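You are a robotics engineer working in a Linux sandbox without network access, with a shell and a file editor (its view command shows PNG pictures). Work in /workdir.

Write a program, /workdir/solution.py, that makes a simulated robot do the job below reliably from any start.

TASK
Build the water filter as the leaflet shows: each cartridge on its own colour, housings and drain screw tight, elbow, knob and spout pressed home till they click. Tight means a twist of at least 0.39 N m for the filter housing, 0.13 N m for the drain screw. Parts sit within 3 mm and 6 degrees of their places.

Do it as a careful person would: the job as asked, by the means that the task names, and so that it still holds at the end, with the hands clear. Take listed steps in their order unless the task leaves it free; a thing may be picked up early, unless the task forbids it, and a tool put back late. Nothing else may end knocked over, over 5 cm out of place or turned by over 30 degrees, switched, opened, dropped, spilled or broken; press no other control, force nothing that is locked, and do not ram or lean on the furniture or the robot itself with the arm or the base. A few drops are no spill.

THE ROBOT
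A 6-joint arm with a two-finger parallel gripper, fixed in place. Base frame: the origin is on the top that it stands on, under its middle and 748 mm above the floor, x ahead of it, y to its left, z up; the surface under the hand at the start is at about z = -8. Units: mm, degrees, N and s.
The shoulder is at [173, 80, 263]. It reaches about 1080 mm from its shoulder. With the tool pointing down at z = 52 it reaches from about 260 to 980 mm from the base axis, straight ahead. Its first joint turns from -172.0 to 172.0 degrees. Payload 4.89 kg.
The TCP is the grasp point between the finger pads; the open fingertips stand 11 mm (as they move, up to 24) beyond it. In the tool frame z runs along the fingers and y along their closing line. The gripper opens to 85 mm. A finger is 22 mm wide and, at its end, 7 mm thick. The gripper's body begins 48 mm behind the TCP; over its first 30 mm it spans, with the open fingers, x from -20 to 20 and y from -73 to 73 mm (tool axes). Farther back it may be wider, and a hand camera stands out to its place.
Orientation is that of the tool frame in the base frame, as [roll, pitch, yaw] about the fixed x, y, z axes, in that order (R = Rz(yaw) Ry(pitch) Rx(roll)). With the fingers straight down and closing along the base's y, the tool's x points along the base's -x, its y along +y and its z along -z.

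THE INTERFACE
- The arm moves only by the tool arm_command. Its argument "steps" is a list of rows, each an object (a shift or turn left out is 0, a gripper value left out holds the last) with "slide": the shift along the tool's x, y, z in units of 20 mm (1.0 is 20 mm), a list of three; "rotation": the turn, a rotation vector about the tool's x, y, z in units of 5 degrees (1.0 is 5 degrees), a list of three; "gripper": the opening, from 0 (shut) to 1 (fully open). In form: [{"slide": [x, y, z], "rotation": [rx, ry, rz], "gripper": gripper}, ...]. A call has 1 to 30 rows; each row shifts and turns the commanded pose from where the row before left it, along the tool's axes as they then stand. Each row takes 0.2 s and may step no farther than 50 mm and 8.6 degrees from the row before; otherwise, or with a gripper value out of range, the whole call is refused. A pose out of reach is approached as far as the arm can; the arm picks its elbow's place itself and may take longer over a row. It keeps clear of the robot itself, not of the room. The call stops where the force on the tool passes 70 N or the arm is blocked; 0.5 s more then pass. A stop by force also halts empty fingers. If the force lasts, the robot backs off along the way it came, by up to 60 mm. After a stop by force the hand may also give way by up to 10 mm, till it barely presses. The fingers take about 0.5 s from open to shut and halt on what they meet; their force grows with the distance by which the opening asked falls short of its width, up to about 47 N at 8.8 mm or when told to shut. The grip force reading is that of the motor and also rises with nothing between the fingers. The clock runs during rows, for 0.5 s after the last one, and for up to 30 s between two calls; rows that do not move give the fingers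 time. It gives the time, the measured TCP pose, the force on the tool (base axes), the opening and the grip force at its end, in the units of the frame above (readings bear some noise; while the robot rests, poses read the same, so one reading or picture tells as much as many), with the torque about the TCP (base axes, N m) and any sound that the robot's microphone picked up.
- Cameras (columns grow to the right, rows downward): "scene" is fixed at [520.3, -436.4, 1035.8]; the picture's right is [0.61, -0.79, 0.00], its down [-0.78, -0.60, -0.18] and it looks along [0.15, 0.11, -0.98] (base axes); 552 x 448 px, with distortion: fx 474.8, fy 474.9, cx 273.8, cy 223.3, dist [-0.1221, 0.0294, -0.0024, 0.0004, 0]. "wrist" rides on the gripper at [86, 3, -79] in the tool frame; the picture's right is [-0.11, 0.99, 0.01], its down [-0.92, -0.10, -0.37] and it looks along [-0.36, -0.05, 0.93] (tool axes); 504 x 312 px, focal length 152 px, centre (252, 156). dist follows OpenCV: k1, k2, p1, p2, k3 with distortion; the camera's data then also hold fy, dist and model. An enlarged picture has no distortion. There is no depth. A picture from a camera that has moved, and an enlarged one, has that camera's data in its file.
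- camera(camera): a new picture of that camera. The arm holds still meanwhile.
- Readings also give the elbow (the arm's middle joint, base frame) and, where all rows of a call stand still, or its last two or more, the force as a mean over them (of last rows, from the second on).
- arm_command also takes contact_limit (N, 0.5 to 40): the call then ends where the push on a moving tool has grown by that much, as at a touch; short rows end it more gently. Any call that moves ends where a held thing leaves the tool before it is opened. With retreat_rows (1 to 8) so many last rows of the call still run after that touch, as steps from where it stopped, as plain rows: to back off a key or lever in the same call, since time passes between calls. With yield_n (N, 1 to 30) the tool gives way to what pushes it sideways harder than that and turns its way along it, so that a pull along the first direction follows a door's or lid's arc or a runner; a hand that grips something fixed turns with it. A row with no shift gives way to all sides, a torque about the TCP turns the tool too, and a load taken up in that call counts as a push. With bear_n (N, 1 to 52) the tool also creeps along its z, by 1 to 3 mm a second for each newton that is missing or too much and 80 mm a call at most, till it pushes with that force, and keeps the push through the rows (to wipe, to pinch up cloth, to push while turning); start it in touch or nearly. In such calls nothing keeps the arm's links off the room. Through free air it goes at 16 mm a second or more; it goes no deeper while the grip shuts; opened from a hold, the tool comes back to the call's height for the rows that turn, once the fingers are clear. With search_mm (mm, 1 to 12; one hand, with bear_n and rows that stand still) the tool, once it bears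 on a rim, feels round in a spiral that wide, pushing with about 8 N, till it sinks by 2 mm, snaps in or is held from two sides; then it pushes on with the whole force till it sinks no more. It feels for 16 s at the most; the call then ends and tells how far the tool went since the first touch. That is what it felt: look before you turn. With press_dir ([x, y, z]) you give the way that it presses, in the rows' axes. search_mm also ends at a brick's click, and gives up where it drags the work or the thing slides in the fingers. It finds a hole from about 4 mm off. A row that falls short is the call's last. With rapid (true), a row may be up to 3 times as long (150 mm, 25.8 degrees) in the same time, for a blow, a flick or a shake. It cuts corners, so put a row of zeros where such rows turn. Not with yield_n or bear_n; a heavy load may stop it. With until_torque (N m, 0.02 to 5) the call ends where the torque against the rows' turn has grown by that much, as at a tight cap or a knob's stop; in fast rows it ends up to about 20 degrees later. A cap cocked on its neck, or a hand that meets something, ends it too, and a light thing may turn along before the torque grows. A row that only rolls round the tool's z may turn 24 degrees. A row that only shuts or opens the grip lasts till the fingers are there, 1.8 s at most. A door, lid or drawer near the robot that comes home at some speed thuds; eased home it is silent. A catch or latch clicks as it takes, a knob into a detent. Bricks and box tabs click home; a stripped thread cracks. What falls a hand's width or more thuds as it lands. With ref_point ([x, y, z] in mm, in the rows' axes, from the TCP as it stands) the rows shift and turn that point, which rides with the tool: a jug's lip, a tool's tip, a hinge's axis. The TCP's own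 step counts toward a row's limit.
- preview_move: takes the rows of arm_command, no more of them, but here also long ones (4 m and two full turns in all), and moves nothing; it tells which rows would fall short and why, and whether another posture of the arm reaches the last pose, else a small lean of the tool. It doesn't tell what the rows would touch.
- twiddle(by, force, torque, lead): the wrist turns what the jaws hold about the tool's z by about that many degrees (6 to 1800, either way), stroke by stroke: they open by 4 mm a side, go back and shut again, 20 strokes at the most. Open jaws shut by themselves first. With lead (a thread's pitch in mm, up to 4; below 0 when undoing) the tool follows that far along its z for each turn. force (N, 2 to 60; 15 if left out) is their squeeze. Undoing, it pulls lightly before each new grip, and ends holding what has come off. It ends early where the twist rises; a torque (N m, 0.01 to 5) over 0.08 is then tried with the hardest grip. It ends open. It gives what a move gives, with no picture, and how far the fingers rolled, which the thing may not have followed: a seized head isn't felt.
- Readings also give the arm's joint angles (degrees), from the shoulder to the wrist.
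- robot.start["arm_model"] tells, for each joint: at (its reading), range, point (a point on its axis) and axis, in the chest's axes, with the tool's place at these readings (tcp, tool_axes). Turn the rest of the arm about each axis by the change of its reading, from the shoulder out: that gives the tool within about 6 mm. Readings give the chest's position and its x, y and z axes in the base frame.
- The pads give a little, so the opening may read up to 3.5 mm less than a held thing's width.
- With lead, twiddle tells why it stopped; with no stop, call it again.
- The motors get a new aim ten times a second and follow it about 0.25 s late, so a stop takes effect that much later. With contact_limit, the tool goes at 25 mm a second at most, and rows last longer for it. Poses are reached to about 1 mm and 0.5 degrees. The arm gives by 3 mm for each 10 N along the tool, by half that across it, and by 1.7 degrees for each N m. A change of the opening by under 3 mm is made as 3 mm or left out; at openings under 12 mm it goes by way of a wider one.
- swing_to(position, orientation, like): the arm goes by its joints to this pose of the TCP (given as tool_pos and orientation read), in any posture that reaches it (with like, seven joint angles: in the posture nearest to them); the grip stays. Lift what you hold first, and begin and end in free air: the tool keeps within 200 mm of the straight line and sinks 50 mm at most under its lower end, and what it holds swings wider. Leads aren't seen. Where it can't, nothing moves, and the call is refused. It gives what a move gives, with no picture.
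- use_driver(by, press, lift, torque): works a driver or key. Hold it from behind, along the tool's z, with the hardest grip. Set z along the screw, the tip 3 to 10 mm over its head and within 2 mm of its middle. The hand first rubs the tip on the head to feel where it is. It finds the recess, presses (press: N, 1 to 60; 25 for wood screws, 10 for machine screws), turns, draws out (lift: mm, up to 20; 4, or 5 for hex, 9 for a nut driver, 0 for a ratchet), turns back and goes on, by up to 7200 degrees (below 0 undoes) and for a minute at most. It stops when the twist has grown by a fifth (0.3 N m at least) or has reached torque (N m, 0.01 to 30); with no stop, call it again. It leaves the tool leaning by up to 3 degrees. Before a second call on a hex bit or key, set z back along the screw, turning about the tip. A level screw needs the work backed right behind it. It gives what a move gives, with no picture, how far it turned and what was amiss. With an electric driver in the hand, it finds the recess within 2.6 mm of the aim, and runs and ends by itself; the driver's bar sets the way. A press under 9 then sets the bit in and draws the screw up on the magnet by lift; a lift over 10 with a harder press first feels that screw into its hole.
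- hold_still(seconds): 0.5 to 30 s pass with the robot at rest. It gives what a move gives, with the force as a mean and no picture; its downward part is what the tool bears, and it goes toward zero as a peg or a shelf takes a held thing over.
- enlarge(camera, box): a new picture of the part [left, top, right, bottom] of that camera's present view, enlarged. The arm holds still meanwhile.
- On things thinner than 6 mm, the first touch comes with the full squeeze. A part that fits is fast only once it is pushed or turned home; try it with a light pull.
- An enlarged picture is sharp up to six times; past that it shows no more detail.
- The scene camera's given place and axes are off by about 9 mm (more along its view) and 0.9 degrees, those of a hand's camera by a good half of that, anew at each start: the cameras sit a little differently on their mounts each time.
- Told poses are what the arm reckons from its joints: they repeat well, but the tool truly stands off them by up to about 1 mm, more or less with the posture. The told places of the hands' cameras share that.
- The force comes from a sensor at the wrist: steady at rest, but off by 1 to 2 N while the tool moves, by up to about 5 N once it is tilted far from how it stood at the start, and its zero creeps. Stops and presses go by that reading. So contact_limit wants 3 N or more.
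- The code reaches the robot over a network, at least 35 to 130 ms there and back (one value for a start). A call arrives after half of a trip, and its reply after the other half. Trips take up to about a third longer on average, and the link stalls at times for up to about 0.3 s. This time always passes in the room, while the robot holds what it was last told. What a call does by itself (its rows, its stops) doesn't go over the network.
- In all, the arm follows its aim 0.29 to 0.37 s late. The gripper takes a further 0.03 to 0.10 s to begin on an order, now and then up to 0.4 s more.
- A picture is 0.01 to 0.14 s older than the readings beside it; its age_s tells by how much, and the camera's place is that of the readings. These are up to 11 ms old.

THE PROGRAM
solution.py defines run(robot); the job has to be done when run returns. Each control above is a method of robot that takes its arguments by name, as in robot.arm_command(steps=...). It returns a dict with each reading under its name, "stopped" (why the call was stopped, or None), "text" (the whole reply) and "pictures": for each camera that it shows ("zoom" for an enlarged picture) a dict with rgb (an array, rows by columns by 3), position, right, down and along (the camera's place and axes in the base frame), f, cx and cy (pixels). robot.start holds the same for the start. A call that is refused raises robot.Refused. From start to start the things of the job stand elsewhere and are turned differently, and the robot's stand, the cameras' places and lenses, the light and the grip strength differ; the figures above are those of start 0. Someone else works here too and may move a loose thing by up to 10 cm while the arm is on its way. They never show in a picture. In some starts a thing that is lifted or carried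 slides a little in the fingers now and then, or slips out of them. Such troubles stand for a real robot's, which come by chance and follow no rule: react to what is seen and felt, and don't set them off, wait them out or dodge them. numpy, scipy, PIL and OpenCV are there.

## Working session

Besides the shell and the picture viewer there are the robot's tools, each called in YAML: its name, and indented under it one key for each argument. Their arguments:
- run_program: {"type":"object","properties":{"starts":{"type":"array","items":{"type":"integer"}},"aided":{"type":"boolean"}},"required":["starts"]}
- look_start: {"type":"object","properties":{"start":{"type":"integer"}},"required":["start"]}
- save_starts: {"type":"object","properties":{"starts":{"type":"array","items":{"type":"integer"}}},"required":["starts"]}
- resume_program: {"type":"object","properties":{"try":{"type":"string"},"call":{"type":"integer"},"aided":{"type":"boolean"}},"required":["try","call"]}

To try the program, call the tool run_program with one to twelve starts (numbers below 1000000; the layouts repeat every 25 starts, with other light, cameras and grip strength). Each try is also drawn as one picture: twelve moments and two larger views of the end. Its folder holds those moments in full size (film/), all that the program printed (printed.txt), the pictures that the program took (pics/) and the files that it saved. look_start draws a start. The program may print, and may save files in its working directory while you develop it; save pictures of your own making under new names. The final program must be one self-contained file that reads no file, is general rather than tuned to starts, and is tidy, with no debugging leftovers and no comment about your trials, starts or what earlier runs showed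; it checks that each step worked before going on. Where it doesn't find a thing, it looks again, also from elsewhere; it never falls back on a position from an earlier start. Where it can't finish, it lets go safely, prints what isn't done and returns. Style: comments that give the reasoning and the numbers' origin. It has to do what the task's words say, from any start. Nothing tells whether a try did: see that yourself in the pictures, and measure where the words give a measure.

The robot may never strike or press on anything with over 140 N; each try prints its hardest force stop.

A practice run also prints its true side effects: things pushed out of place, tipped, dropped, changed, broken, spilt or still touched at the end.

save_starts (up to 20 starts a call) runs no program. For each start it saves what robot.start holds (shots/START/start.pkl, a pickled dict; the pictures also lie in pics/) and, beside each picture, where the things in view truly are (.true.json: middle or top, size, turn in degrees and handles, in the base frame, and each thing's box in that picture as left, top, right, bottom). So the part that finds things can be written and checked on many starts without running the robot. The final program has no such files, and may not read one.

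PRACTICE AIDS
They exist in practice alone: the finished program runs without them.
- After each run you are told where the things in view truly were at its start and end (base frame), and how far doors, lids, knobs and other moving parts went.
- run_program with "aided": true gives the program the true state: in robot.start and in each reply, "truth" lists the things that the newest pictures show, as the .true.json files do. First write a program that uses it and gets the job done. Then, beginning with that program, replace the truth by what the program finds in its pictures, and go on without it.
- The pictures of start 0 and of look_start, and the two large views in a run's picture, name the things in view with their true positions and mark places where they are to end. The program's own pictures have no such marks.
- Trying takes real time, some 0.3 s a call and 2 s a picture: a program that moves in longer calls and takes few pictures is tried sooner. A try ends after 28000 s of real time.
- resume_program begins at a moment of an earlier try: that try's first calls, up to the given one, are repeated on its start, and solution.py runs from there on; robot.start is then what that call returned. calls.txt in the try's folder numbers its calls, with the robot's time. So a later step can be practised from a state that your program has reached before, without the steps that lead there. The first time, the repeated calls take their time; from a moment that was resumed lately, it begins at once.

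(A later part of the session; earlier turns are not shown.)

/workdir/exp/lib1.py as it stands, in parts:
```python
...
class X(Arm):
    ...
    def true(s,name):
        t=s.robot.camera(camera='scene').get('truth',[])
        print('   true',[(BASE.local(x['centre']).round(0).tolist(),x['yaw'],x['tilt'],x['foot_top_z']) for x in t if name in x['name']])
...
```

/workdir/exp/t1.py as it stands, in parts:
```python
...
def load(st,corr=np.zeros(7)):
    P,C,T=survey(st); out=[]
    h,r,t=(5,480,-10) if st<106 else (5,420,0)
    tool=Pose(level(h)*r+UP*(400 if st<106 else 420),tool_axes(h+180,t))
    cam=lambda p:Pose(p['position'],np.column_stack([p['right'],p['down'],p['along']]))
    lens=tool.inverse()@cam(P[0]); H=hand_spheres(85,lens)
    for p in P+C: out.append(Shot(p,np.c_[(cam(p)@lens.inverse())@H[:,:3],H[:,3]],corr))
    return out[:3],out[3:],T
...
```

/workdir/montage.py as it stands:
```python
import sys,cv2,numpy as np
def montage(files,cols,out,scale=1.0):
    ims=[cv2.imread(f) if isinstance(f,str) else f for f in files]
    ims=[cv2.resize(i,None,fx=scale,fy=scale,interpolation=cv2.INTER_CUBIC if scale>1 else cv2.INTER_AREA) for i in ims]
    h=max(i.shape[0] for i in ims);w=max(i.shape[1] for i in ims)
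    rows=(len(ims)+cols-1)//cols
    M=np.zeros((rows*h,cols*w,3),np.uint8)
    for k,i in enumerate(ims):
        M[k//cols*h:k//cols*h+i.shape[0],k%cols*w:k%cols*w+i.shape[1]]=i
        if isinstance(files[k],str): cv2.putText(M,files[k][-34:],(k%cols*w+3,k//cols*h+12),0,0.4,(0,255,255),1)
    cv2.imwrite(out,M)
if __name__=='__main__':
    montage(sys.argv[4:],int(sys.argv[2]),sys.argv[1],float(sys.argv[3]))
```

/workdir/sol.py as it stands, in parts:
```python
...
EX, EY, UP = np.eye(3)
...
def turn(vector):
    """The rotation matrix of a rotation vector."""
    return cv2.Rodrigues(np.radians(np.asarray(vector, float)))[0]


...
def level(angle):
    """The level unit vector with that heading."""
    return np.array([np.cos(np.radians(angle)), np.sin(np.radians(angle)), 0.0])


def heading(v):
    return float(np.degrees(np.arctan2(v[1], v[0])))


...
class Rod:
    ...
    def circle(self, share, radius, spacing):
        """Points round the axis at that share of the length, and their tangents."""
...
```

```bash
cd /workdir && cat exp/data.py exp/t1.py exp/t2.py exp/lib1.py exp/e10.py; ls runs; ls start0/pics
```

```text
import json,glob,numpy as np,cv2
def pics(d):
    out=[]
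    for f in sorted(glob.glob(d+'/pics/*_zoom.png'),key=lambda f:int(f.split('/')[-1].split('_')[0])):
        p=json.load(open(f[:-4]+'.json')); p['rgb']=cv2.imread(f)[...,::-1].copy(); out.append(p)
    return out
def stitch(t,z=3):
    from sol import mosaic
    return mosaic([t[j*z:j*z+z] for j in range(z)])
def survey(start):
    d=sorted(glob.glob(f'/workdir/runs/01[3-6]_start{start}'))[-1]; P=pics(d)
    T={}
    a,b=json.load(open(d+'/truth.json'))
    T=list(b)
    for t in a:
        if not any(u['name']==t['name'] and np.linalg.norm(np.subtract(u['centre'],t['centre']))<30 for u in T): T.append(t)
    U=[]
    for t in T:
        if not any(u['name']==t['name'] and np.linalg.norm(np.subtract(u['centre'],t['centre']))<30 for u in U): U.append(t)
    return [stitch(P[9*i:9*i+9]) for i in range(3)],P[27:],U
import sys,time,pickle; sys.path+=['.','exp']
from sol import *; from data import *
np.set_printoptions(precision=2,suppress=True,linewidth=200)
STARTS=list(range(100,116))+[117,122]
def load(st,corr=np.zeros(7)):
    P,C,T=survey(st); out=[]
    h,r,t=(5,480,-10) if st<106 else (5,420,0)
    tool=Pose(level(h)*r+UP*(400 if st<106 else 420),tool_axes(h+180,t))
    cam=lambda p:Pose(p['position'],np.column_stack([p['right'],p['down'],p['along']]))
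    lens=tool.inverse()@cam(P[0]); H=hand_spheres(85,lens)
    for p in P+C: out.append(Shot(p,np.c_[(cam(p)@lens.inverse())@H[:,:3],H[:,3]],corr))
    return out[:3],out[3:],T
if __name__=='__main__':
  R={}
  for st in STARTS:
    P,C,T=load(st); t=time.time(); b=[x for x in T if 'base' in x['name']][0]
    pose,s,sh=find_base(P); t1=time.time()
    p1,s1,c1=calibrate(pose,s,P,np.zeros(7),(18,6,2))
    p2,s2,c2=calibrate(p1,s1,P+C,c1,(9,2,1))
    R[st]=(p2.p,p2.R,s2,c2)
    print(st,'%.2f'%sh,(p1.p-p2.p).round(1),'%.3f %.3f %.3f'%(s1,s2,b['size'][0]/240),(p2.p-[*b['centre'][:2],b['foot_top_z'][0]]).round(1),'%.1f'%wrap(heading(p2.x)-b['yaw']),c2,[round(float(fit(Shape(BASE_RODS,s2),p2,[x],[.01]*6,1)[1]),2) for x in P+C],'%.1f %.1f'%(t1-t,time.time()-t1))
  pickle.dump(R,open('tmp/cal.pkl','wb'))
from t1 import *
import warnings; warnings.simplefilter('ignore')
CAL=pickle.load(open('tmp/cal.pkl','rb'))
NAME={'seal ring':'ring','core tube':'tube','white cartridge':'sediment','black cartridge':'carbon','orange cartridge':'resin','housing':'housing','drain screw':'screw','knob':'knob','elbow':'elbow','spout':'spout'}
def one(st):
    p,R,s,c=CAL[st]; B=Pose(p,R); P,C,T=load(st,c); t=time.time()
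    b=Bench(B,s,P); b.log=[]; b.take_stock(P)
    line='%d %.0fs boards '%(st,time.time()-t)+' '.join('%.2f/%.2f'%(x.merit,x.half[0]*2/389) for x in b.boards)
    for kind,F in b.log:
        sh=Shape(kind.rods,s); TT=[x['centre'] for x in T if NAME[kind.name] in x['name']]; n=dict(KIT)[kind]
        line+=' |'+NAME[kind.name][:4]+' '+' '.join('%d%s'%(100*f[0],'?' if len(TT)<n and i<n and min([dist(f[1]@sh.middle,c) for c in TT]+[99])>9 else '' if min([dist(f[1]@sh.middle,c) for c in TT]+[99])<9 else 'X' if i<n else 'x') for i,f in enumerate(F[:n+1]))+' MISS'*(len(F)<n)
    b.log=[]; pickle.dump(b,open('tmp/bench%d.pkl'%st,'wb'))
    return line
if __name__=='__main__':
    from multiprocessing import Pool
    cv2.setNumThreads(1)
    for l in Pool(2).imap(one,[int(a) for a in sys.argv[1:]] or STARTS): print(l,flush=True)
import pickle
np.set_printoptions(precision=1,suppress=True,linewidth=200)
class X(Arm):
    def __init__(s,robot):
        if 'arm_model' not in robot.start:
            robot.start.update(robot.arm_command(steps=[{}])); robot.start['arm_model']={'range': [[-170.0, 170.0], [-95.0, 112.0], [0.0, 0.0], [2.0, 164.0], [-66.0, 273.0], [-170.0, 170.0], [-175.0, 175.0]], 'point': [[60.0, 0.0, 0.0], [172.5, 79.9, 0.0], [172.5, 79.9, 0.0], [106.4, -53.2, 419.2], [304.8, -332.6, 228.9], [408.4, -259.0, 228.9], [466.3, -340.5, 128.9]], 'axis': [[0.0, 0.0, 1.0], [0.8152, 0.5791, 0.0], [0.0, 0.0, 0.0], [0.8152, 0.5791, 0.0], [-0.8152, -0.5791, 0.0], [-0.5791, 0.8152, 0.0001], [0.0002, 0.0002, -1.0]], 'tcp': [466.3, -340.5, -13.2]}
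        super().__init__(robot); s.shots=[]
        w=robot.camera(camera='wrist')['pictures']['wrist']; s.f=w['f']
        s.lens=s.pose.inverse()@Pose(w['position'],np.column_stack([w['right'],w['down'],w['along']]))
    def note(s,r): super().note(r); s.last=r
    def say(s,tag):
        ex={k:v for k,v in s.last.items() if not k.startswith('stopped') and k not in ('stopped','text','time','tool_pos','orientation','contact_force','wrist_torque','grip_width','grasp_force','joint angles','elbow',"joints allow a turn about the tool's z of",'chest position','chest axes','truth','pictures','mean force')}
        print(tag,s.pose.p,'az %.1f'%heading(np.cross(s.pose.y,-UP)),'F',s.force,'T',s.torque.tolist(),'w',s.opening,s.squeeze,(s.stopped or '').replace('the force on the tool changed by as much as was asked','TOUCH').split('; the commanded')[0][:150],ex or '')
    def true(s,name):
        t=s.robot.camera(camera='scene').get('truth',[])
        print('   true',[(BASE.local(x['centre']).round(0).tolist(),x['yaw'],x['tilt'],x['foot_top_z']) for x in t if name in x['name']])
    def go(s,pose,z=230):
        s.unloaded(); K=s.kinematics
        def up(p):
            o=p.shifted(UP*max(0,z-p.p[2]))
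            while K.joints(o) is None and o.p[2]>p.p[2]: o=o.shifted(-UP*5)
            return o
        a,b=up(s.pose),up(pose); qa,qb=K.joints(a),K.joints(pose if K.joints(b) is None else b)
        if qa is None: qa=s.q
        n=int(np.abs(qa-qb).max()/6)+2
        s.follow([a]+[K.chain(q)[1] for q in np.linspace(qa,qb,n)[1:]]+[pose])
        if s.stopped or dist(s.pose.p,pose.p)>2: s.say('GO FAILED')
    def zoom(s,P,z,tag=''):
        c=(s.pose@s.lens).local(P); w,h=252/z,156/z
        u=np.clip(252+s.f*c[0]/c[2],w,504-w); v=np.clip(156+s.f*c[1]/c[2],h,312-h)
        p=s.robot.enlarge(camera='wrist',box=[float(u-w),float(v-h),float(u+w),float(v+h)])['pictures']['zoom']
        s.shots.append(dict(p,tag=tag,p=s.pose.p,R=s.pose.R,w=s.opening)); pickle.dump(s.shots,open('shots.pkl','wb'))
    def szoom(s,P,z):
        if not hasattr(s,'sc'): s.sc=s.robot.camera(camera='scene')['pictures']['scene']
        w=s.sc; c=np.column_stack([w['right'],w['down'],w['along']]).T@(np.asarray(P,float)-w['position'])
        x,y=c[:2]/c[2]; r2=x*x+y*y; d=w.get('dist',[0,0]); k=1+d[0]*r2+d[1]*r2*r2
        H,W=w['rgb'].shape[:2]
        u=w['cx']+w['f']*x*k; v=w['cy']+w['f']*y*k; a,b=W/2/z,H/2/z
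        u=np.clip(u,a,W-a); v=np.clip(v,b,H-b)
        s.robot.enlarge(camera='scene',box=[float(u-a),float(v-b),float(u+a),float(v+b)])
def at(P,R,w,depth):
    "tool pose with point P `depth` behind the tips at opening w"
    return Pose(np.asarray(P,float)-R[:,2]*(tip_length(w)-depth),R)
BASE=Pose([731.42,-354.14,-8],turn(UP*-42.96)); SC=1.18
def boss(i,z): return BASE@(np.array([(i-1)*76,23.73,0])*SC)+UP*(z+8)
def port(i,z): return BASE@(np.array([(-100,-38,38,100)[i],-39.69,0])*SC)+UP*(z+8)
def pano(a,z=3):
    for j in range(z):
        for i in range(z):
            a.robot.enlarge(camera='wrist',box=[i*504/z,j*312/z,(i+1)*504/z,(j+1)*312/z])
def run(robot):
    import json
    a=X(robot); T=robot.start['truth']
    for h,r,t in ((5,420,0),(-48,420,0),(-30,720,-15)):
        a.go(Pose(level(h)*r+UP*420,tool_axes(h+180,t)),380); pano(a)
    T=robot.camera(camera='scene')['truth']+robot.camera(camera='wrist')['truth']
    json.dump([robot.start['truth'],T],open('truth.json','w'))
    B=np.array([t for t in robot.start['truth'] if 'base' in t['name']][0]['centre']); h=heading(B)
    for az,t,d in ((h+180,-10,200),(h+270,0,180),(h+90,10,190)):
        R=tool_axes(az,t); look=R@turn(EY*-12)@UP
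        a.go(Pose(B-look*(d+80)-R@a.lens.p,R),200); a.zoom(B,2.2)
    a.go(Pose(level(h)*450+UP*400,tool_axes(h+180)),200)
003_start0
004_start0
005_start0
006_start0
007_start0
008_start0
009_start0
010_start0
011_start0
012_start0
013_start100
013_start101
013_start102
013_start103
013_start104
013_start105
014_start106
014_start107
014_start108
014_start109
014_start110
014_start111
014_start112
014_start113
014_start114
014_start115
014_start117
014_start122
015_start0
000_scene.json
000_scene.png
000_wrist.json
000_wrist.png
```

View /workdir/start0/pics/000_scene.png

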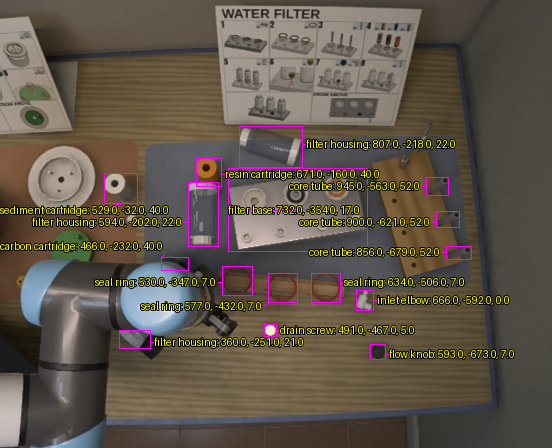

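```bash
cd /workdir && cat exp/e5.py exp/e7.py exp/e8.py exp/e9.py exp/e11.py
```

```text
def run(robot):
    a=X(robot)
    for i,(P,w) in enumerate((([530.3,-346.5,3],59.5),([577.6,-431.4,3],58),([634.3,-505.5,3],55))):
        R=tool_axes(123); a.grip(72); a.go(at(P,R,60,0),130); a.grip(w); a.say('ring'); a.shift(UP*30); a.zoom(a.pose@[0,0,17],2.5)
        a.go(at(boss(i,45),tool_axes(137),60,0),90); a.zoom(a.pose@[0,0,17],2.5)
        a.shift(-UP*25,step=3,contact_limit=5); a.say('down'); a.grip(72); a.shift(UP*60); a.zoom(boss(i,30),3); a.true('ring')
    for i,P in enumerate(([856.5,-678.6,92],[900.9,-620.6,92],[945.5,-562.6,92])):
        R=tool_axes(150,-48); a.grip(40); g=at(P,R,14,13); print(a.kinematics.joints(g)); a.go(g); a.zoom(P,2.5); a.grip(0); a.say('tube'); a.shift(UP*40,step=5); a.say('lift')
        a.go(at(boss(i,36+96+8),tool_axes(190,-48),14,13),260); a.zoom(boss(i,60),1.5)
        a.shift(-UP*28,step=3,contact_limit=5); a.say('down')
        a.command([{}]*5,bear_n=15,search_mm=4,press_dir=(a.pose.R.T@-UP).tolist()); a.say('search')
        a.grip(40); a.say('open'); a.unloaded(); a.shift(UP*50); a.true('tube')
    for i,P in enumerate(([528.6,-31.1,88],[465.7,-232.1,88],[671,-160,88])):
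        R=tool_axes(150); a.grip(65); a.go(at(P,R,42,25)); a.grip(0); a.say('cart'); a.shift(UP*40); a.rest(); a.say('lift'); a.zoom(a.pose@[0,0,40],2)
        a.go(at(boss(i,136+96+10),tool_axes(137),42,25),260); a.zoom(boss(i,140),3)
        a.shift(-UP*112,step=5,contact_limit=5); a.say('down')
        a.command([{}]*5,bear_n=15,search_mm=4); a.say('search')
        a.grip(65); a.unloaded(); a.shift(UP*50); a.true('cartr')
    a.szoom(boss(1,50),3)
def run(robot):
    a=X(robot)
    for i,(P,d,w) in enumerate((([530.3,-346.5,9.6],4.5,0),([577.6,-431.4,9.6],5.5,0),([634.3,-505.5,9.6],7,0))):
        R=tool_axes(123); y=R[:,1]; a.grip(18); g=at(np.array(P)+y*28,R,5,d); a.go(g.shifted(UP*15),130); a.follow([g],step=5); a.grip(w); a.shift(UP*30,step=10)
        R=tool_axes(137); y=R[:,1]
        a.go(at(boss(i,42+6)+y*28,R,5,0),90)
        a.shift(-UP*15,step=2,contact_limit=4); a.grip(14); a.shift(UP*20); a.grip(55); a.true('ring')
        a.follow([at(boss(i,52),R,55,0)]); a.shift(-UP*30,step=3,contact_limit=6); a.say('tamp'); a.shift(UP*40); a.zoom(boss(i,30),3); a.true('ring')
    for i,P in enumerate(([856.5,-678.6,92],[900.9,-620.6,92],[945.5,-562.6,92])):
        R=tool_axes(150,-48); a.grip(40); g=at(P,R,14,13); a.go(g); a.grip(0); a.shift(UP*40,step=5)
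        a.go(at(boss(i,36+96+8),tool_axes(190,-48),14,13),260)
        a.shift(-UP*28,step=3,contact_limit=10); a.say('down')
        if a.pose.p[2]>129: a.command([{}]*5,bear_n=15,search_mm=4,press_dir=(a.pose.R.T@-UP).tolist()); a.say('search')
        a.grip(40); a.unloaded(); a.shift(UP*50)
    for i,P in enumerate(([528.6,-31.1,88],[465.7,-232.1,88],[671,-160,88])):
        R=tool_axes(150); a.grip(65); a.go(at(P,R,42,25)); a.grip(0); a.shift(UP*40)
        a.go(at(boss(i,136+96+10),tool_axes(137),42,25),260)
        a.shift(-UP*112,step=5,contact_limit=6); a.say('down')
        a.grip(65); a.unloaded(); a.shift(UP*50)
    a.true('cartr'); a.true('base')
    for i,(C,h) in enumerate((([645.1,-160.7,21.5],-141.4),([294.7,-249,21.5],-1.3),(np.array([807,-218,21.5])-65*level(110),110))):
        tilt=(45,45,30)[i]
        part=Pose(C,turn(UP*h)@turn(EY*90)); g=at(part@[0,0,85],tool_axes(h+180,tilt),60,14); print(a.kinematics.joints(g))
        a.grip(80); a.go(g); a.grip(0); a.say('grip'); hold=a.pose.inverse()@part; a.shift(UP*120,step=20); a.rest(); a.say('lift'); a.zoom(a.pose@(hold@[0,0,50]),1.5)
        S=part@[0,0,65]; S[2]=-8
        if i==2: S=np.array([594,-202,-8.])
        a.go(at(S+UP*(85+10),tool_axes(190,tilt-90),60,14),250); a.zoom(a.pose@(hold@[0,0,50]),1.5)
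        a.shift(-UP*20,step=2,contact_limit=4); a.say('stand'); a.grip(85); a.shift(-a.pose.z*70,step=20); a.true('housing')
        a.go(at(S+UP*130,tool_axes(137),39,13)); a.grip(0); a.say('nut'); a.shift(UP*30,step=10)
        a.go(at(boss(i,140+130+10),tool_axes(290),39,13),290); a.zoom(boss(i,140),2)
        a.shift(-UP*130,step=5,contact_limit=6); a.say('down')
        if i==0:
            for k in range(3): a.note(robot.twiddle(by=900,force=30,torque=0.6,lead=3)); a.say('twiddle'); print(a.last['text'].split('\n')[-1]); a.true('housing')
        else:
            for k in range(4):
                a.command([{'rotation':[0,0,2]}]*27,bear_n=8,until_torque=0.55); a.say('turn'); a.true('housing')
                if a.stopped: break
                a.grip(55); a.command([{'rotation':[0,0,-4.5]}]*12); a.grip(0); a.say('regrip')
            a.grip(60)
        a.shift(UP*50); a.true('base')
    a.go(Pose([500,-200,300],tool_axes(180,-35))); a.zoom(boss(1,70),2.5)
def press(a,n=14):
    for k in range(n):
        a.heard=''; a.shift(-UP*2); a.say('  press')
        if a.heard or a.force[2]>55: break
def run(robot):
    a=X(robot)
    R=tool_axes(227); a.grip(45); a.go(at([491.7,-466.3,19],R,23,12),120); a.grip(0); a.say('screw'); a.shift(UP*80); a.zoom(a.pose@[0,0,25],4)
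    a.go(at(port(1,37+27+5),tool_axes(290),23,12),120); a.zoom(a.pose@[0,0,30],4); a.shift(-UP*18,step=2,contact_limit=4); a.say('down')
    for k in range(5):
        a.command([{'rotation':[0,0,3]}]*18,bear_n=4,until_torque=0.2); a.say('turn'); a.true('screw')
        if a.stopped: break
        a.grip(34); a.command([{'rotation':[0,0,-4.5]}]*12); a.grip(0)
    a.grip(45); a.unloaded(); a.shift(UP*40); a.true('screw')
    a.go(at([592.9,-672.3,23],tool_axes(150),27,14),120); a.grip(0); a.say('knob'); a.shift(UP*80); a.zoom(a.pose@[0,0,25],4)
    a.go(at(port(2,37+31+5),R,27,14),120); a.zoom(a.pose@[0,0,30],4); a.shift(-UP*20,step=2,contact_limit=4); a.say('down'); a.true('knob')
    press(a); a.true('knob'); a.follow([a.pose]); a.grip(50); a.shift(UP*40); a.true('knob')
    # elbow: stem toward heading 15, outlet toward -75
    G=np.array([666-9.0,-592-1.5,1.2]); R=tool_axes(15,58); print(a.kinematics.joints(at(G,R,34,4)))
    g=at(G+UP*3.5,R,34,3); a.go(g.shifted(UP*10),120); a.follow([g],step=3,contact_limit=4); a.say('at'); a.zoom(G,4); a.grip(0); a.say('elbow'); 
    part=Pose([666+17,-592+13.8,1.2],np.column_stack([level(-75),np.cross(level(195),level(-75)),level(195)])); hold=a.pose.inverse()@part
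    a.shift(UP*80); a.zoom(a.pose@[0,0,25],4)
    goal=Pose(port(0,42),turn(UP*(180-42.96))); a.go(goal@hold.inverse(),150); a.zoom(a.pose@[0,0,30],3); a.true('elbow')
    a.shift(-UP*20,step=2,contact_limit=4); a.say('down'); a.true('elbow')
    press(a); a.true('elbow'); a.zoom(a.pose@[0,0,30],3); a.follow([a.pose]); a.grip(50); a.shift(UP*40); a.true('elbow')
    # spout
    foot=np.array([889,-566,-4.])+110.5*level(53); part=Pose(foot,turn(UP*8)@turn(EY*4))
    a.go(Pose(foot+[-90,150,170],tool_axes(120,-35))); a.zoom(part@[25,0,75],1.6)
    a.go(Pose(foot+[-110,-140,170],tool_axes(232,-35))); a.zoom(part@[25,0,75],1.6)
    g=at(part@[6,0,132],tool_axes(188,-40),10,14); print(a.kinematics.joints(g)); a.grip(35); a.go(g); a.zoom(part@[25,0,75],1.2); a.grip(0); a.say('spout'); hold=a.pose.inverse()@part
    a.shift(part.z*30,step=5); a.say('lift'); a.true('spout')
    goal=Pose(port(3,42),turn(UP*(-90-42.96))); a.go(goal@hold.inverse(),280); a.zoom(goal.p,3); a.true('spout')
    a.shift(-UP*20,step=2,contact_limit=4); a.say('down'); a.true('spout')
    if (a.pose@hold).p[2]>35: a.command([{}]*3,bear_n=8,search_mm=4,press_dir=(a.pose.R.T@-UP).tolist()); a.say('search'); a.unloaded()
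    press(a); a.true('spout'); a.zoom(goal.p,3); a.follow([a.pose]); a.grip(40); a.shift(UP*60); a.true('spout'); a.true('base')
    a.go(Pose(port(3,150)+level(-43)*100,tool_axes(-43,-30))); a.zoom(port(3,100),1.3)
    a.go(Pose(port(3,150)+level(160)*100,tool_axes(160,-30))); a.zoom(port(3,100),1.3)
def down_dir(a): return (a.pose.R.T@-UP).tolist()
def run(robot):
    a=X(robot)
    foot=np.array([889,-566,-4.])+110.5*level(53); part=Pose(foot,turn(UP*8)@turn(EY*4))
    for d,az,t in (([-170,110,150],140,-35),([-220,-80,150],190,-35),([-40,190,150],110,-35),([-120,60,260],150,-30)):
        p=Pose(foot+d,tool_axes(az,t))
        if a.kinematics.joints(p) is None: print('unreach',d); continue
        a.go(p); a.zoom(part@[25,0,75],2)
    g=at(part@[3,0,122],tool_axes(188,-40),10,14); print(a.kinematics.joints(g)); a.grip(35); a.go(g); a.zoom(part@[25,0,75],1.2); a.grip(0); a.say('spout'); hold=a.pose.inverse()@part
    a.shift(part.z*30,step=5); a.say('lift'); a.true('spout'); a.zoom(a.pose@(hold@[0,0,60]),1.5)
    goal=Pose(port(3,42),turn(UP*(-90-42.96))); print(a.kinematics.joints(goal@hold.inverse())); a.go(goal@hold.inverse(),280); a.zoom(goal.p,3); a.zoom(a.pose@(hold@[0,0,60]),1.5); a.true('spout')
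    a.shift(-UP*20,step=2,contact_limit=4); a.say('down'); a.true('spout'); print((a.pose@hold).p); a.zoom(goal.p,4)
    a.command([{}]*3,bear_n=12,search_mm=5,press_dir=down_dir(a)); a.say('search'); print((a.pose@hold).p); a.zoom(goal.p,4)
    for f in (20,35,50):
        a.command([{}]*5,bear_n=f,yield_n=4,press_dir=down_dir(a)); a.say('bear'); print((a.pose@hold).p)
        if a.heard: break
    a.true('spout'); a.zoom(goal.p,4); a.grip(40); a.unloaded(); a.shift(UP*60); a.say('off'); a.true('spout'); a.true('base'); a.heard=''
    a.go(Pose(port(3,150)+level(150)*120,tool_axes(150,-30))); a.zoom(port(3,100),1.5)
    R=tool_axes(227)
    a.grip(50); a.go(at([592.9,-672.3,23],tool_axes(150),27,14),120); a.grip(0); a.say('knob'); a.shift(UP*80); a.zoom(a.pose@[0,0,25],4)
    a.go(at(port(2,37+31+5),tool_axes(170),27,14),120); a.zoom(a.pose@[0,0,30],4); a.shift(-UP*20,step=2,contact_limit=4); a.say('down'); a.true('knob')
    for f in (5,10,20,30,40,50):
        a.command([{}]*5,bear_n=f,yield_n=2); a.say('bear')
        if a.heard: break
    a.true('knob'); a.grip(45); a.unloaded(); a.shift(UP*40); a.say('off'); a.true('knob')
    a.go(at([491.7,-466.3,19],R,23,12),120); a.grip(0); a.say('screw'); a.shift(UP*80)
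    a.go(at(port(1,37+27+5),tool_axes(227),23,12),120); a.shift(-UP*18,step=2,contact_limit=4); a.say('down')
    for by in (50,50,180,900,900,900):
        a.note(robot.twiddle(by=by,force=20,torque=0.2,lead=1.5)); a.say('twiddle'); print(a.last['time'],a.last['text'].split('\n')[-1]); a.true('screw')
    a.unloaded(); a.shift(UP*40); a.zoom(port(1,40),4); a.true('base')
def down_dir(a): return (a.pose.R.T@-UP).tolist()
def bear(a,fs):
    a.heard=''
    for f in fs:
        a.command([{}]*4,bear_n=f,yield_n=2,press_dir=down_dir(a)); a.say('bear %d t=%.1f'%(f,a.last['time']))
        if a.heard: break
    a.command([{}]*4,bear_n=1,yield_n=2,press_dir=down_dir(a)); a.say('unload t=%.1f'%a.last['time'])
def run(robot):
    a=X(robot); R=tool_axes(227)
    a.grip(50); a.go(at([592.9,-672.3,43],tool_axes(150),27,14),120); a.unloaded(); a.follow([at([592.9,-672.3,23],tool_axes(150),27,14)],step=8); a.zoom(a.pose@[0,0,15],5); a.grip(0); a.say('knob'); a.shift(UP*80); a.zoom(a.pose@[0,0,25],5)
    a.go(at(port(2,37+31+15),R,27,14),120); a.unloaded(); a.follow([at(port(2,37+31+5),R,27,14)],step=5); a.shift(-UP*20,step=2,contact_limit=4); a.say('down'); a.true('knob')
    bear(a,(6,12,25,40,52))
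    a.true('knob'); a.grip(45); a.say('open'); a.unloaded(); a.shift(UP*40); a.say('off'); a.zoom(port(2,50),6)
    G=np.array([666-9.0,-592-1.5,1.2]); R=tool_axes(15,58)
    g=at(G+UP*3.5,R,34,3); a.go(g.shifted(UP*10),120); a.follow([g],step=3,contact_limit=4); a.zoom(G,4); a.grip(0); a.say('elbow'); 
    part=Pose([666+17,-592+13.8,1.2],np.column_stack([level(-75),np.cross(level(195),level(-75)),level(195)])); hold=a.pose.inverse()@part
    a.shift(UP*80); a.zoom(a.pose@[0,0,25],4)
    goal=Pose(port(0,42),turn(UP*(180-42.96+15))); a.go(goal@hold.inverse(),150); a.true('elbow')
    a.shift(-UP*20,step=2,contact_limit=4); a.say('down'); a.true('elbow')
    bear(a,(6,12,25,40,52)); a.true('elbow'); a.grip(50); a.unloaded(); a.shift(UP*40); a.true('elbow'); a.true('base'); a.zoom(port(0,50),5)
    R=tool_axes(227)
    a.go(at([491.7,-466.3,39],R,23,12),120); a.unloaded(); a.follow([at([491.7,-466.3,19],R,23,12)],step=8); a.grip(0); a.say('screw'); a.shift(UP*80); R=tool_axes(290)
    a.go(at(port(1,37+27+15),R,23,12),120); a.unloaded(); a.follow([at(port(1,37+27+5),R,23,12)],step=5); a.shift(-UP*18,step=2,contact_limit=4); a.say('down')
    a.grip(32); a.grip(21.5); a.say('light')
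    for k in range(12):
        a.command([{'rotation':[0,0,3],'slide':[0,0,1.5/24/20]}]*18,until_torque=0.08); a.say('turn t=%.1f'%a.last['time']); a.true('screw')
        if a.stopped: break
        a.command([{'gripper':32/85}]+[{'rotation':[0,0,-4.5]}]*12+[{'gripper':21.5/85}])
    a.command([{'gripper':32/85}]+[{'rotation':[0,0,-4.5]}]*3+[{'gripper':0}]); a.rest(); a.say('regrip')
    for k in range(25):
        a.command([{'rotation':[0,0,0.4]}]); print('%.1f %.2f'%(heading(a.pose.x),a.torque[2]),a.heard,end='; '); a.heard=''
    a.grip(45); a.unloaded(); a.shift(UP*40); a.zoom(port(1,40),4); a.true('screw'); a.true('base')
```

```bash
cd /workdir && cat > exp/c3.py <<'E'
import json,glob,numpy as np
OURS=('filter','ring','tube','cartridge','screw','knob','elbow','spout')
def things(st):
    T=[]
    for f in glob.glob(f'shots/{st}/pics/*.true.json')+glob.glob(f'shots/{st}/*.true.json'):
        d=json.load(open(f)); d=d if isinstance(d,list) else d.get('things',d)
        for t in d:
            if not any(u['name']==t['name'] and np.linalg.norm(np.subtract(u['centre'],t['centre']))<10 for u in T): T.append(t)
    return T
if __name__=='__main__':
  seen={}
  for st in range(25):
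    T=things(st); mine=[t for t in T if any(k in t['name'] for k in OURS) and 'crank' not in t['name']]; oth=[t for t in T if t not in mine]
    for o in oth: seen.setdefault(o['name'],[]).append((o['size'],o['foot_top_z']))
    P=sorted((round(np.linalg.norm(np.subtract(a['centre'],o['centre'])[:2])-max(o['size'][:2])/2),a['name'].split()[-1],o['name'],round(o['foot_top_z'][1])) for a in mine for o in oth)
    print(st,len(mine),P[:3])
  for k,v in seen.items(): print(k,len(v),v[0])
E
python3 exp/c3.py
```

```text
0 16 []
1 16 []
2 16 []
3 16 []
4 16 []
5 16 []
6 16 []
7 16 []
8 16 []
9 16 []
10 16 []
11 16 []
12 16 []
13 16 []
14 16 []
15 16 []
16 16 []
17 16 []
18 16 []
19 16 []
20 16 []
21 16 []
22 16 []
23 16 []
24 16 []
```

```bash
cd /workdir && python3 - <<'E'
import sys; sys.path+=['.']
from montage import montage
import glob
fs=[glob.glob(f'shots/{s}/pics/*scene.png')[0] for s in range(12)]
montage(fs,4,'tmp/m1.png',0.85)
fs=[glob.glob(f'shots/{s}/pics/*scene.png')[0] for s in range(12,24)]
montage(fs,4,'tmp/m2.png',0.85)
E
```

```text
(no output)
```

View /workdir/tmp/m1.png

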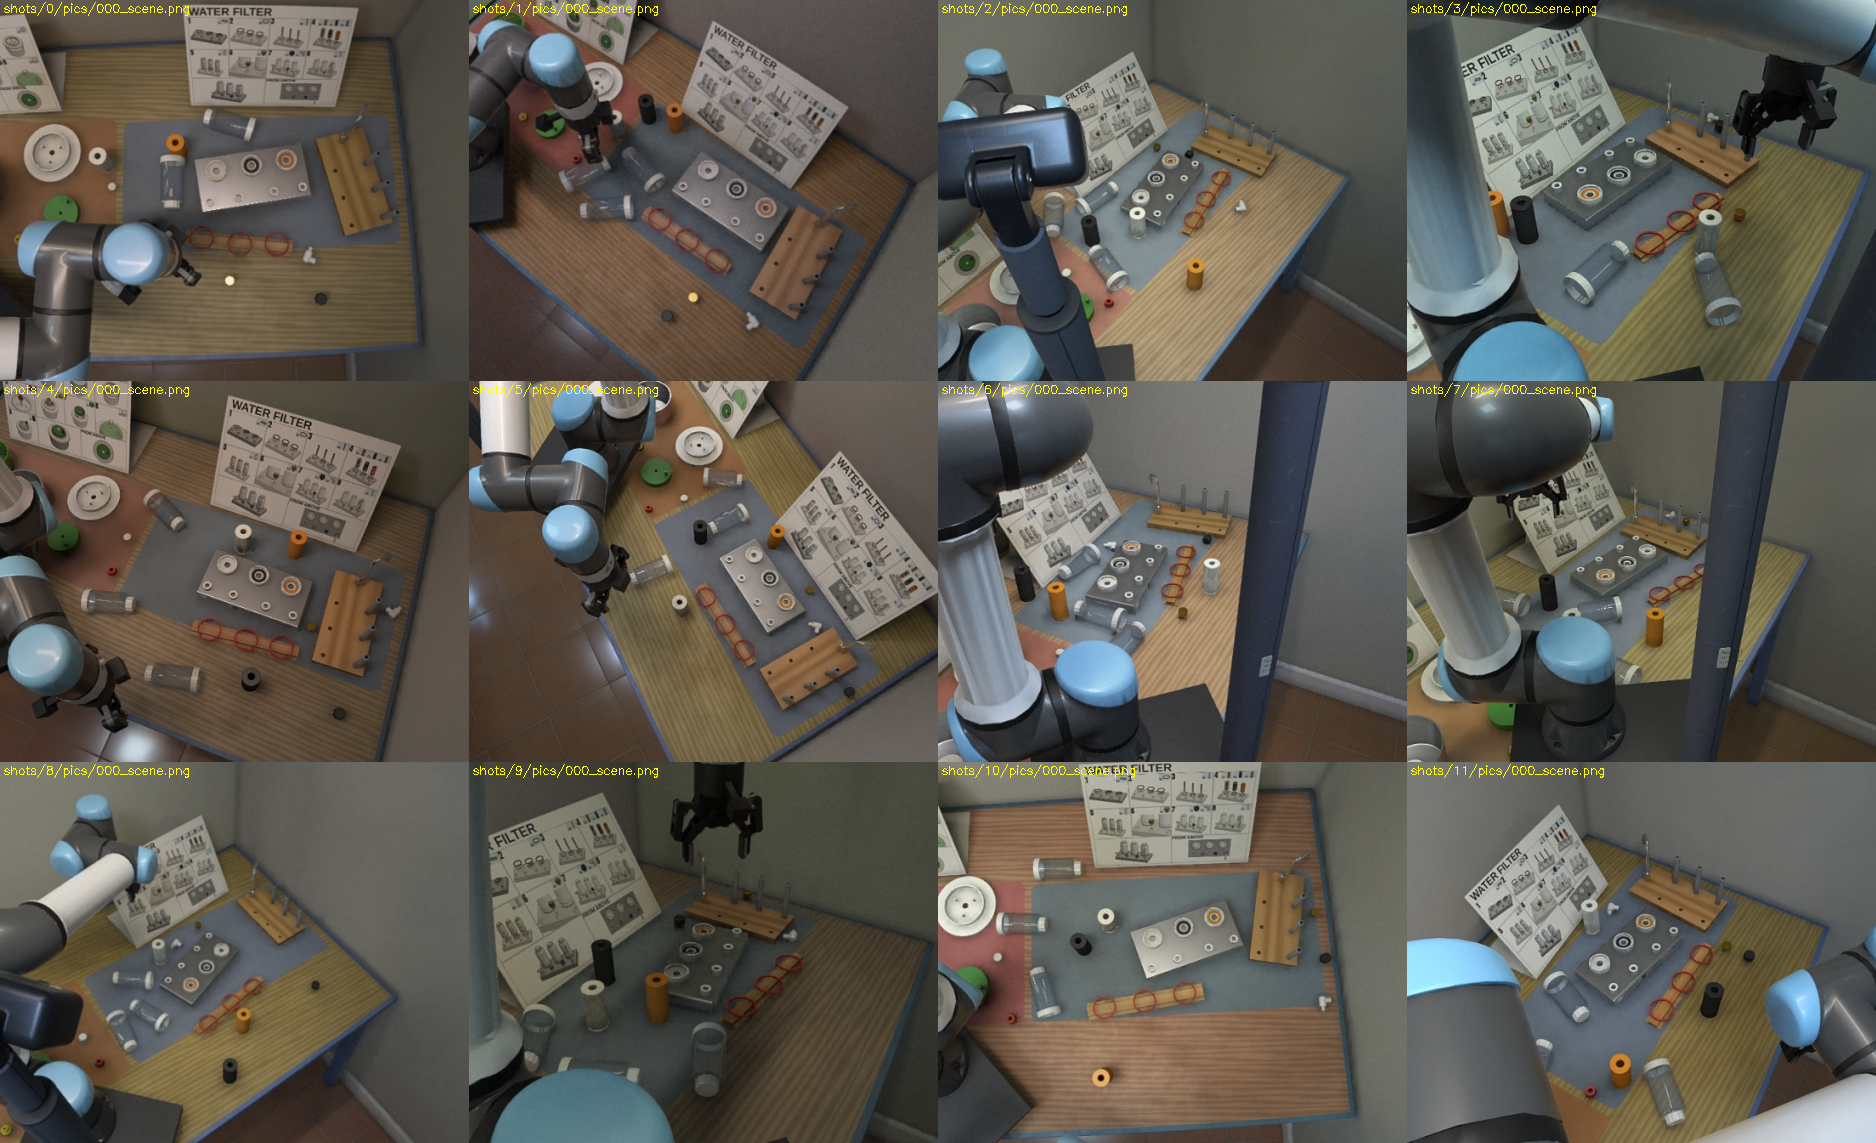

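```bash
cd /workdir && python3 - <<'E'
import sys; sys.path+=['.','exp']
from c3 import things
from sol import *
import pickle
img=np.full((750,700,3),255,np.uint8)
col={'housing':(255,0,0),'cartridge':(0,160,0),'ring':(0,0,255),'tube':(120,120,120),'screw':(0,200,255),'knob':(0,0,0),'elbow':(255,0,255),'spout':(255,200,0),'base':(0,0,120)}
px=lambda p:(int(50+p[0]/2),int(350-p[1]/2))
for r in range(200,1201,200): cv2.circle(img,px((0,0)),r//2,(220,220,220))
for h in range(-60,61,20): cv2.line(img,px((0,0)),px(level(h)*1200),(220,220,220))
for st in range(25):
    T=things(st); B=[t for t in T if 'base' in t['name']][0]['centre']; R=turn(-UP*heading(B))
    s=pickle.load(open(f'shots/{st}/start.pkl','rb')); print(st,np.round(s['tool_pos']),s['orientation'],end='; ')
    for t in T: cv2.circle(img,px(R@t['centre']),4,col[t['name'].split()[-1]],-1)
cv2.imwrite('tmp/m1.png',img)
E
grep -h "left\|slip\|leaves" runs/*/printed.txt | cut -c1-300 | head -5; cat runs/015_start0/printed.txt | cut -c1-220 | head -24
```

```text
0 [ 466. -340.  250.] [-180.0, 0.0, 180.0]; 1 [ 430. -122.  251.] [180.0, 0.0, 180.0]; 2 [550.  26. 306.] [-180.0, 0.0, -180.0]; 3 [ 365. -392.  302.] [180.0, 0.0, -179.9]; 4 [ 245. -432.  290.] [-180.0, 0.0, -180.0]; 5 [ 365. -392.  286.] [-179.9, 0.0, -179.9]; 6 [510. 188. 310.] [180.0, 0.0, 180.0]; 7 [461.  87. 324.] [180.0, 0.0, -180.0]; 8 [604.  86. 295.] [180.0, -0.1, -180.0]; 9 [ 561. -270.  279.] [180.0, 0.0, -180.0]; 10 [ 296. -466.  312.] [-179.9, 0.0, 180.0]; 11 [ 303. -444.  278.] [-180.0, 0.0, 180.0]; 12 [ 336. -335.  345.] [-179.9, 0.0, -179.9]; 13 [ 372. -393.  267.] [-180.0, 0.0, -179.9]; 14 [ 423. -296.  281.] [180.0, 0.0, 180.0]; 15 [ 312. -338.  332.] [-179.9, 0.0, -179.9]; 16 [ 362. -350.  319.] [-180.0, 0.0, -179.9]; 17 [ 386. -350.  303.]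 [-179.9, 0.0, -179.9]; 18 [466. -56. 253.] [179.8, -0.1, -179.9]; 19 [ 420. -191.  289.] [179.9, 0.0, -180.0]; 20 [ 314. -390.  347.] [-179.9, 0.0, -180.0]; 21 [461.  90. 277.] [-180.0, 0.0, 180.0]; 22 [ 469. -241.  275.] [179.9, 0.0, 180.0]; 23 [ 406. -490.  263.] [-180.0, 0.0, 180.0]; 24 [ 418. -164.  339.] [179.8, 0.3, -180.0]; knob [ 593.2 -671.7   33.3] az 150.0 F [-0.2 -0.3  0. ] T [0.03, -0.02, 0.01] w 29.2 47.1  
down [ 732.4 -419.8   77. ] az -133.0 F [0.1 0.6 0.4] T [-0.04, 0.02, 0.01] w 29.2 46.5 stopped in row 6: TOUCH 
   true [([45.0, -48.0, 59.0], 178.0, 1, [35.0, 67.0])]
bear 6 t=19.3 [ 732.4 -419.7   77. ] az -133.1 F [-1.6  1.8  6.4] T [0.01, 0.09, 0.0] w 29.2 47.1  
bear 12 t=20.9 [ 732.2 -419.4   76.6] az -133.0 F [-1.7  4.  12. ] T [0.06, 0.02, 0.01] w 29.2 46.4  
bear 25 t=22.4 [ 731.8 -418.7   66.1] az -133.0 F [-6.4  5.1 21. ] T [0.15, 0.18, 0.01] w 29.2 46.7  {'heard': 'snap'}
unload t=24.0 [ 731.8 -418.6   66.1] az -133.0 F [ 1.7 -1.9  2.2] T [0.03, -0.02, 0.01] w 29.2 46.5  
   true [([45.0, -47.0, 48.0], 178.0, 0, [24.0, 56.0])]
open [ 731.1 -417.7   65.1] az -133.0 F [0.2 0.2 0.4] T [-0.03, 0.02, 0.01] w 44.8 0.0  
off [ 731.5 -418.4  105.3] az -133.0 F [-0.5 -0.3  0.3] T [0.04, -0.07, -0.01] w 44.8 0.0  
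elbow [ 640.3 -597.3   14.9] az 15.0 F [ 1.1 -0.6 -0.2] T [0.1, 0.08, 0.16] w 34.8 46.1  
   true [([-125.0, -48.0, 70.0], -34.0, 0, [42.0, 82.0])]
down [ 599.6 -317.    72. ] az -117.9 F [ 1.9 -1.2  0.3] T [0.26, 0.13, 0.16] w 34.8 46.5 stopped in row 10: TOUCH 
   true [([-125.0, -48.0, 54.0], -34.0, 0, [26.0, 66.0])]
bear 6 t=54.4 [ 599.9 -317.2   71.9] az -117.9 F [0.8 0.3 5.2] T [0.33, 0.09, 0.19] w 34.8 46.7  
bear 12 t=55.9 [ 599.9 -317.1   71.8] az -118.0 F [ 1.6 -0.6  9.8] T [0.31, -0.01, 0.14] w 34.8 47.0  
bear 25 t=57.5 [ 599.6 -317.2   71.5] az -118.0 F [ 0.6  1.  22.5] T [0.45, -0.16, 0.16] w 34.8 46.9  
bear 40 t=59.0 [ 599.4 -317.1   70. ] az -118.1 F [ 0.9  3.3 37.4] T [0.71, -0.05, 0.12] w 34.8 46.8  {'heard': 'snap'}
unload t=60.6 [ 599.6 -316.8   70.3] az -118.5 F [-0.1 -3.2  4.3] T [0.29, 0.04, 0.07] w 34.8 46.4  
   true [([-125.0, -48.0, 52.0], -33.0, 0, [24.0, 64.0])]
   true [([-125.0, -48.0, 52.0], -33.0, 0, [24.0, 64.0])]
   true [([-0.0, -0.0, 25.0], -43.0, 0, [-8.0, 42.0])]
screw [ 492.1 -466.5   30.8] az -133.0 F [-0.4 -0.1  0.4] T [0.02, -0.06, 0.0] w 23.2 47.0  
down [ 666.7 -357.7   71.7] az -69.8 F [-0.2  0.5  0.5] T [-0.02, -0.08, 0.01] w 23.2 46.6 stopped in row 7: TOUCH 
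```

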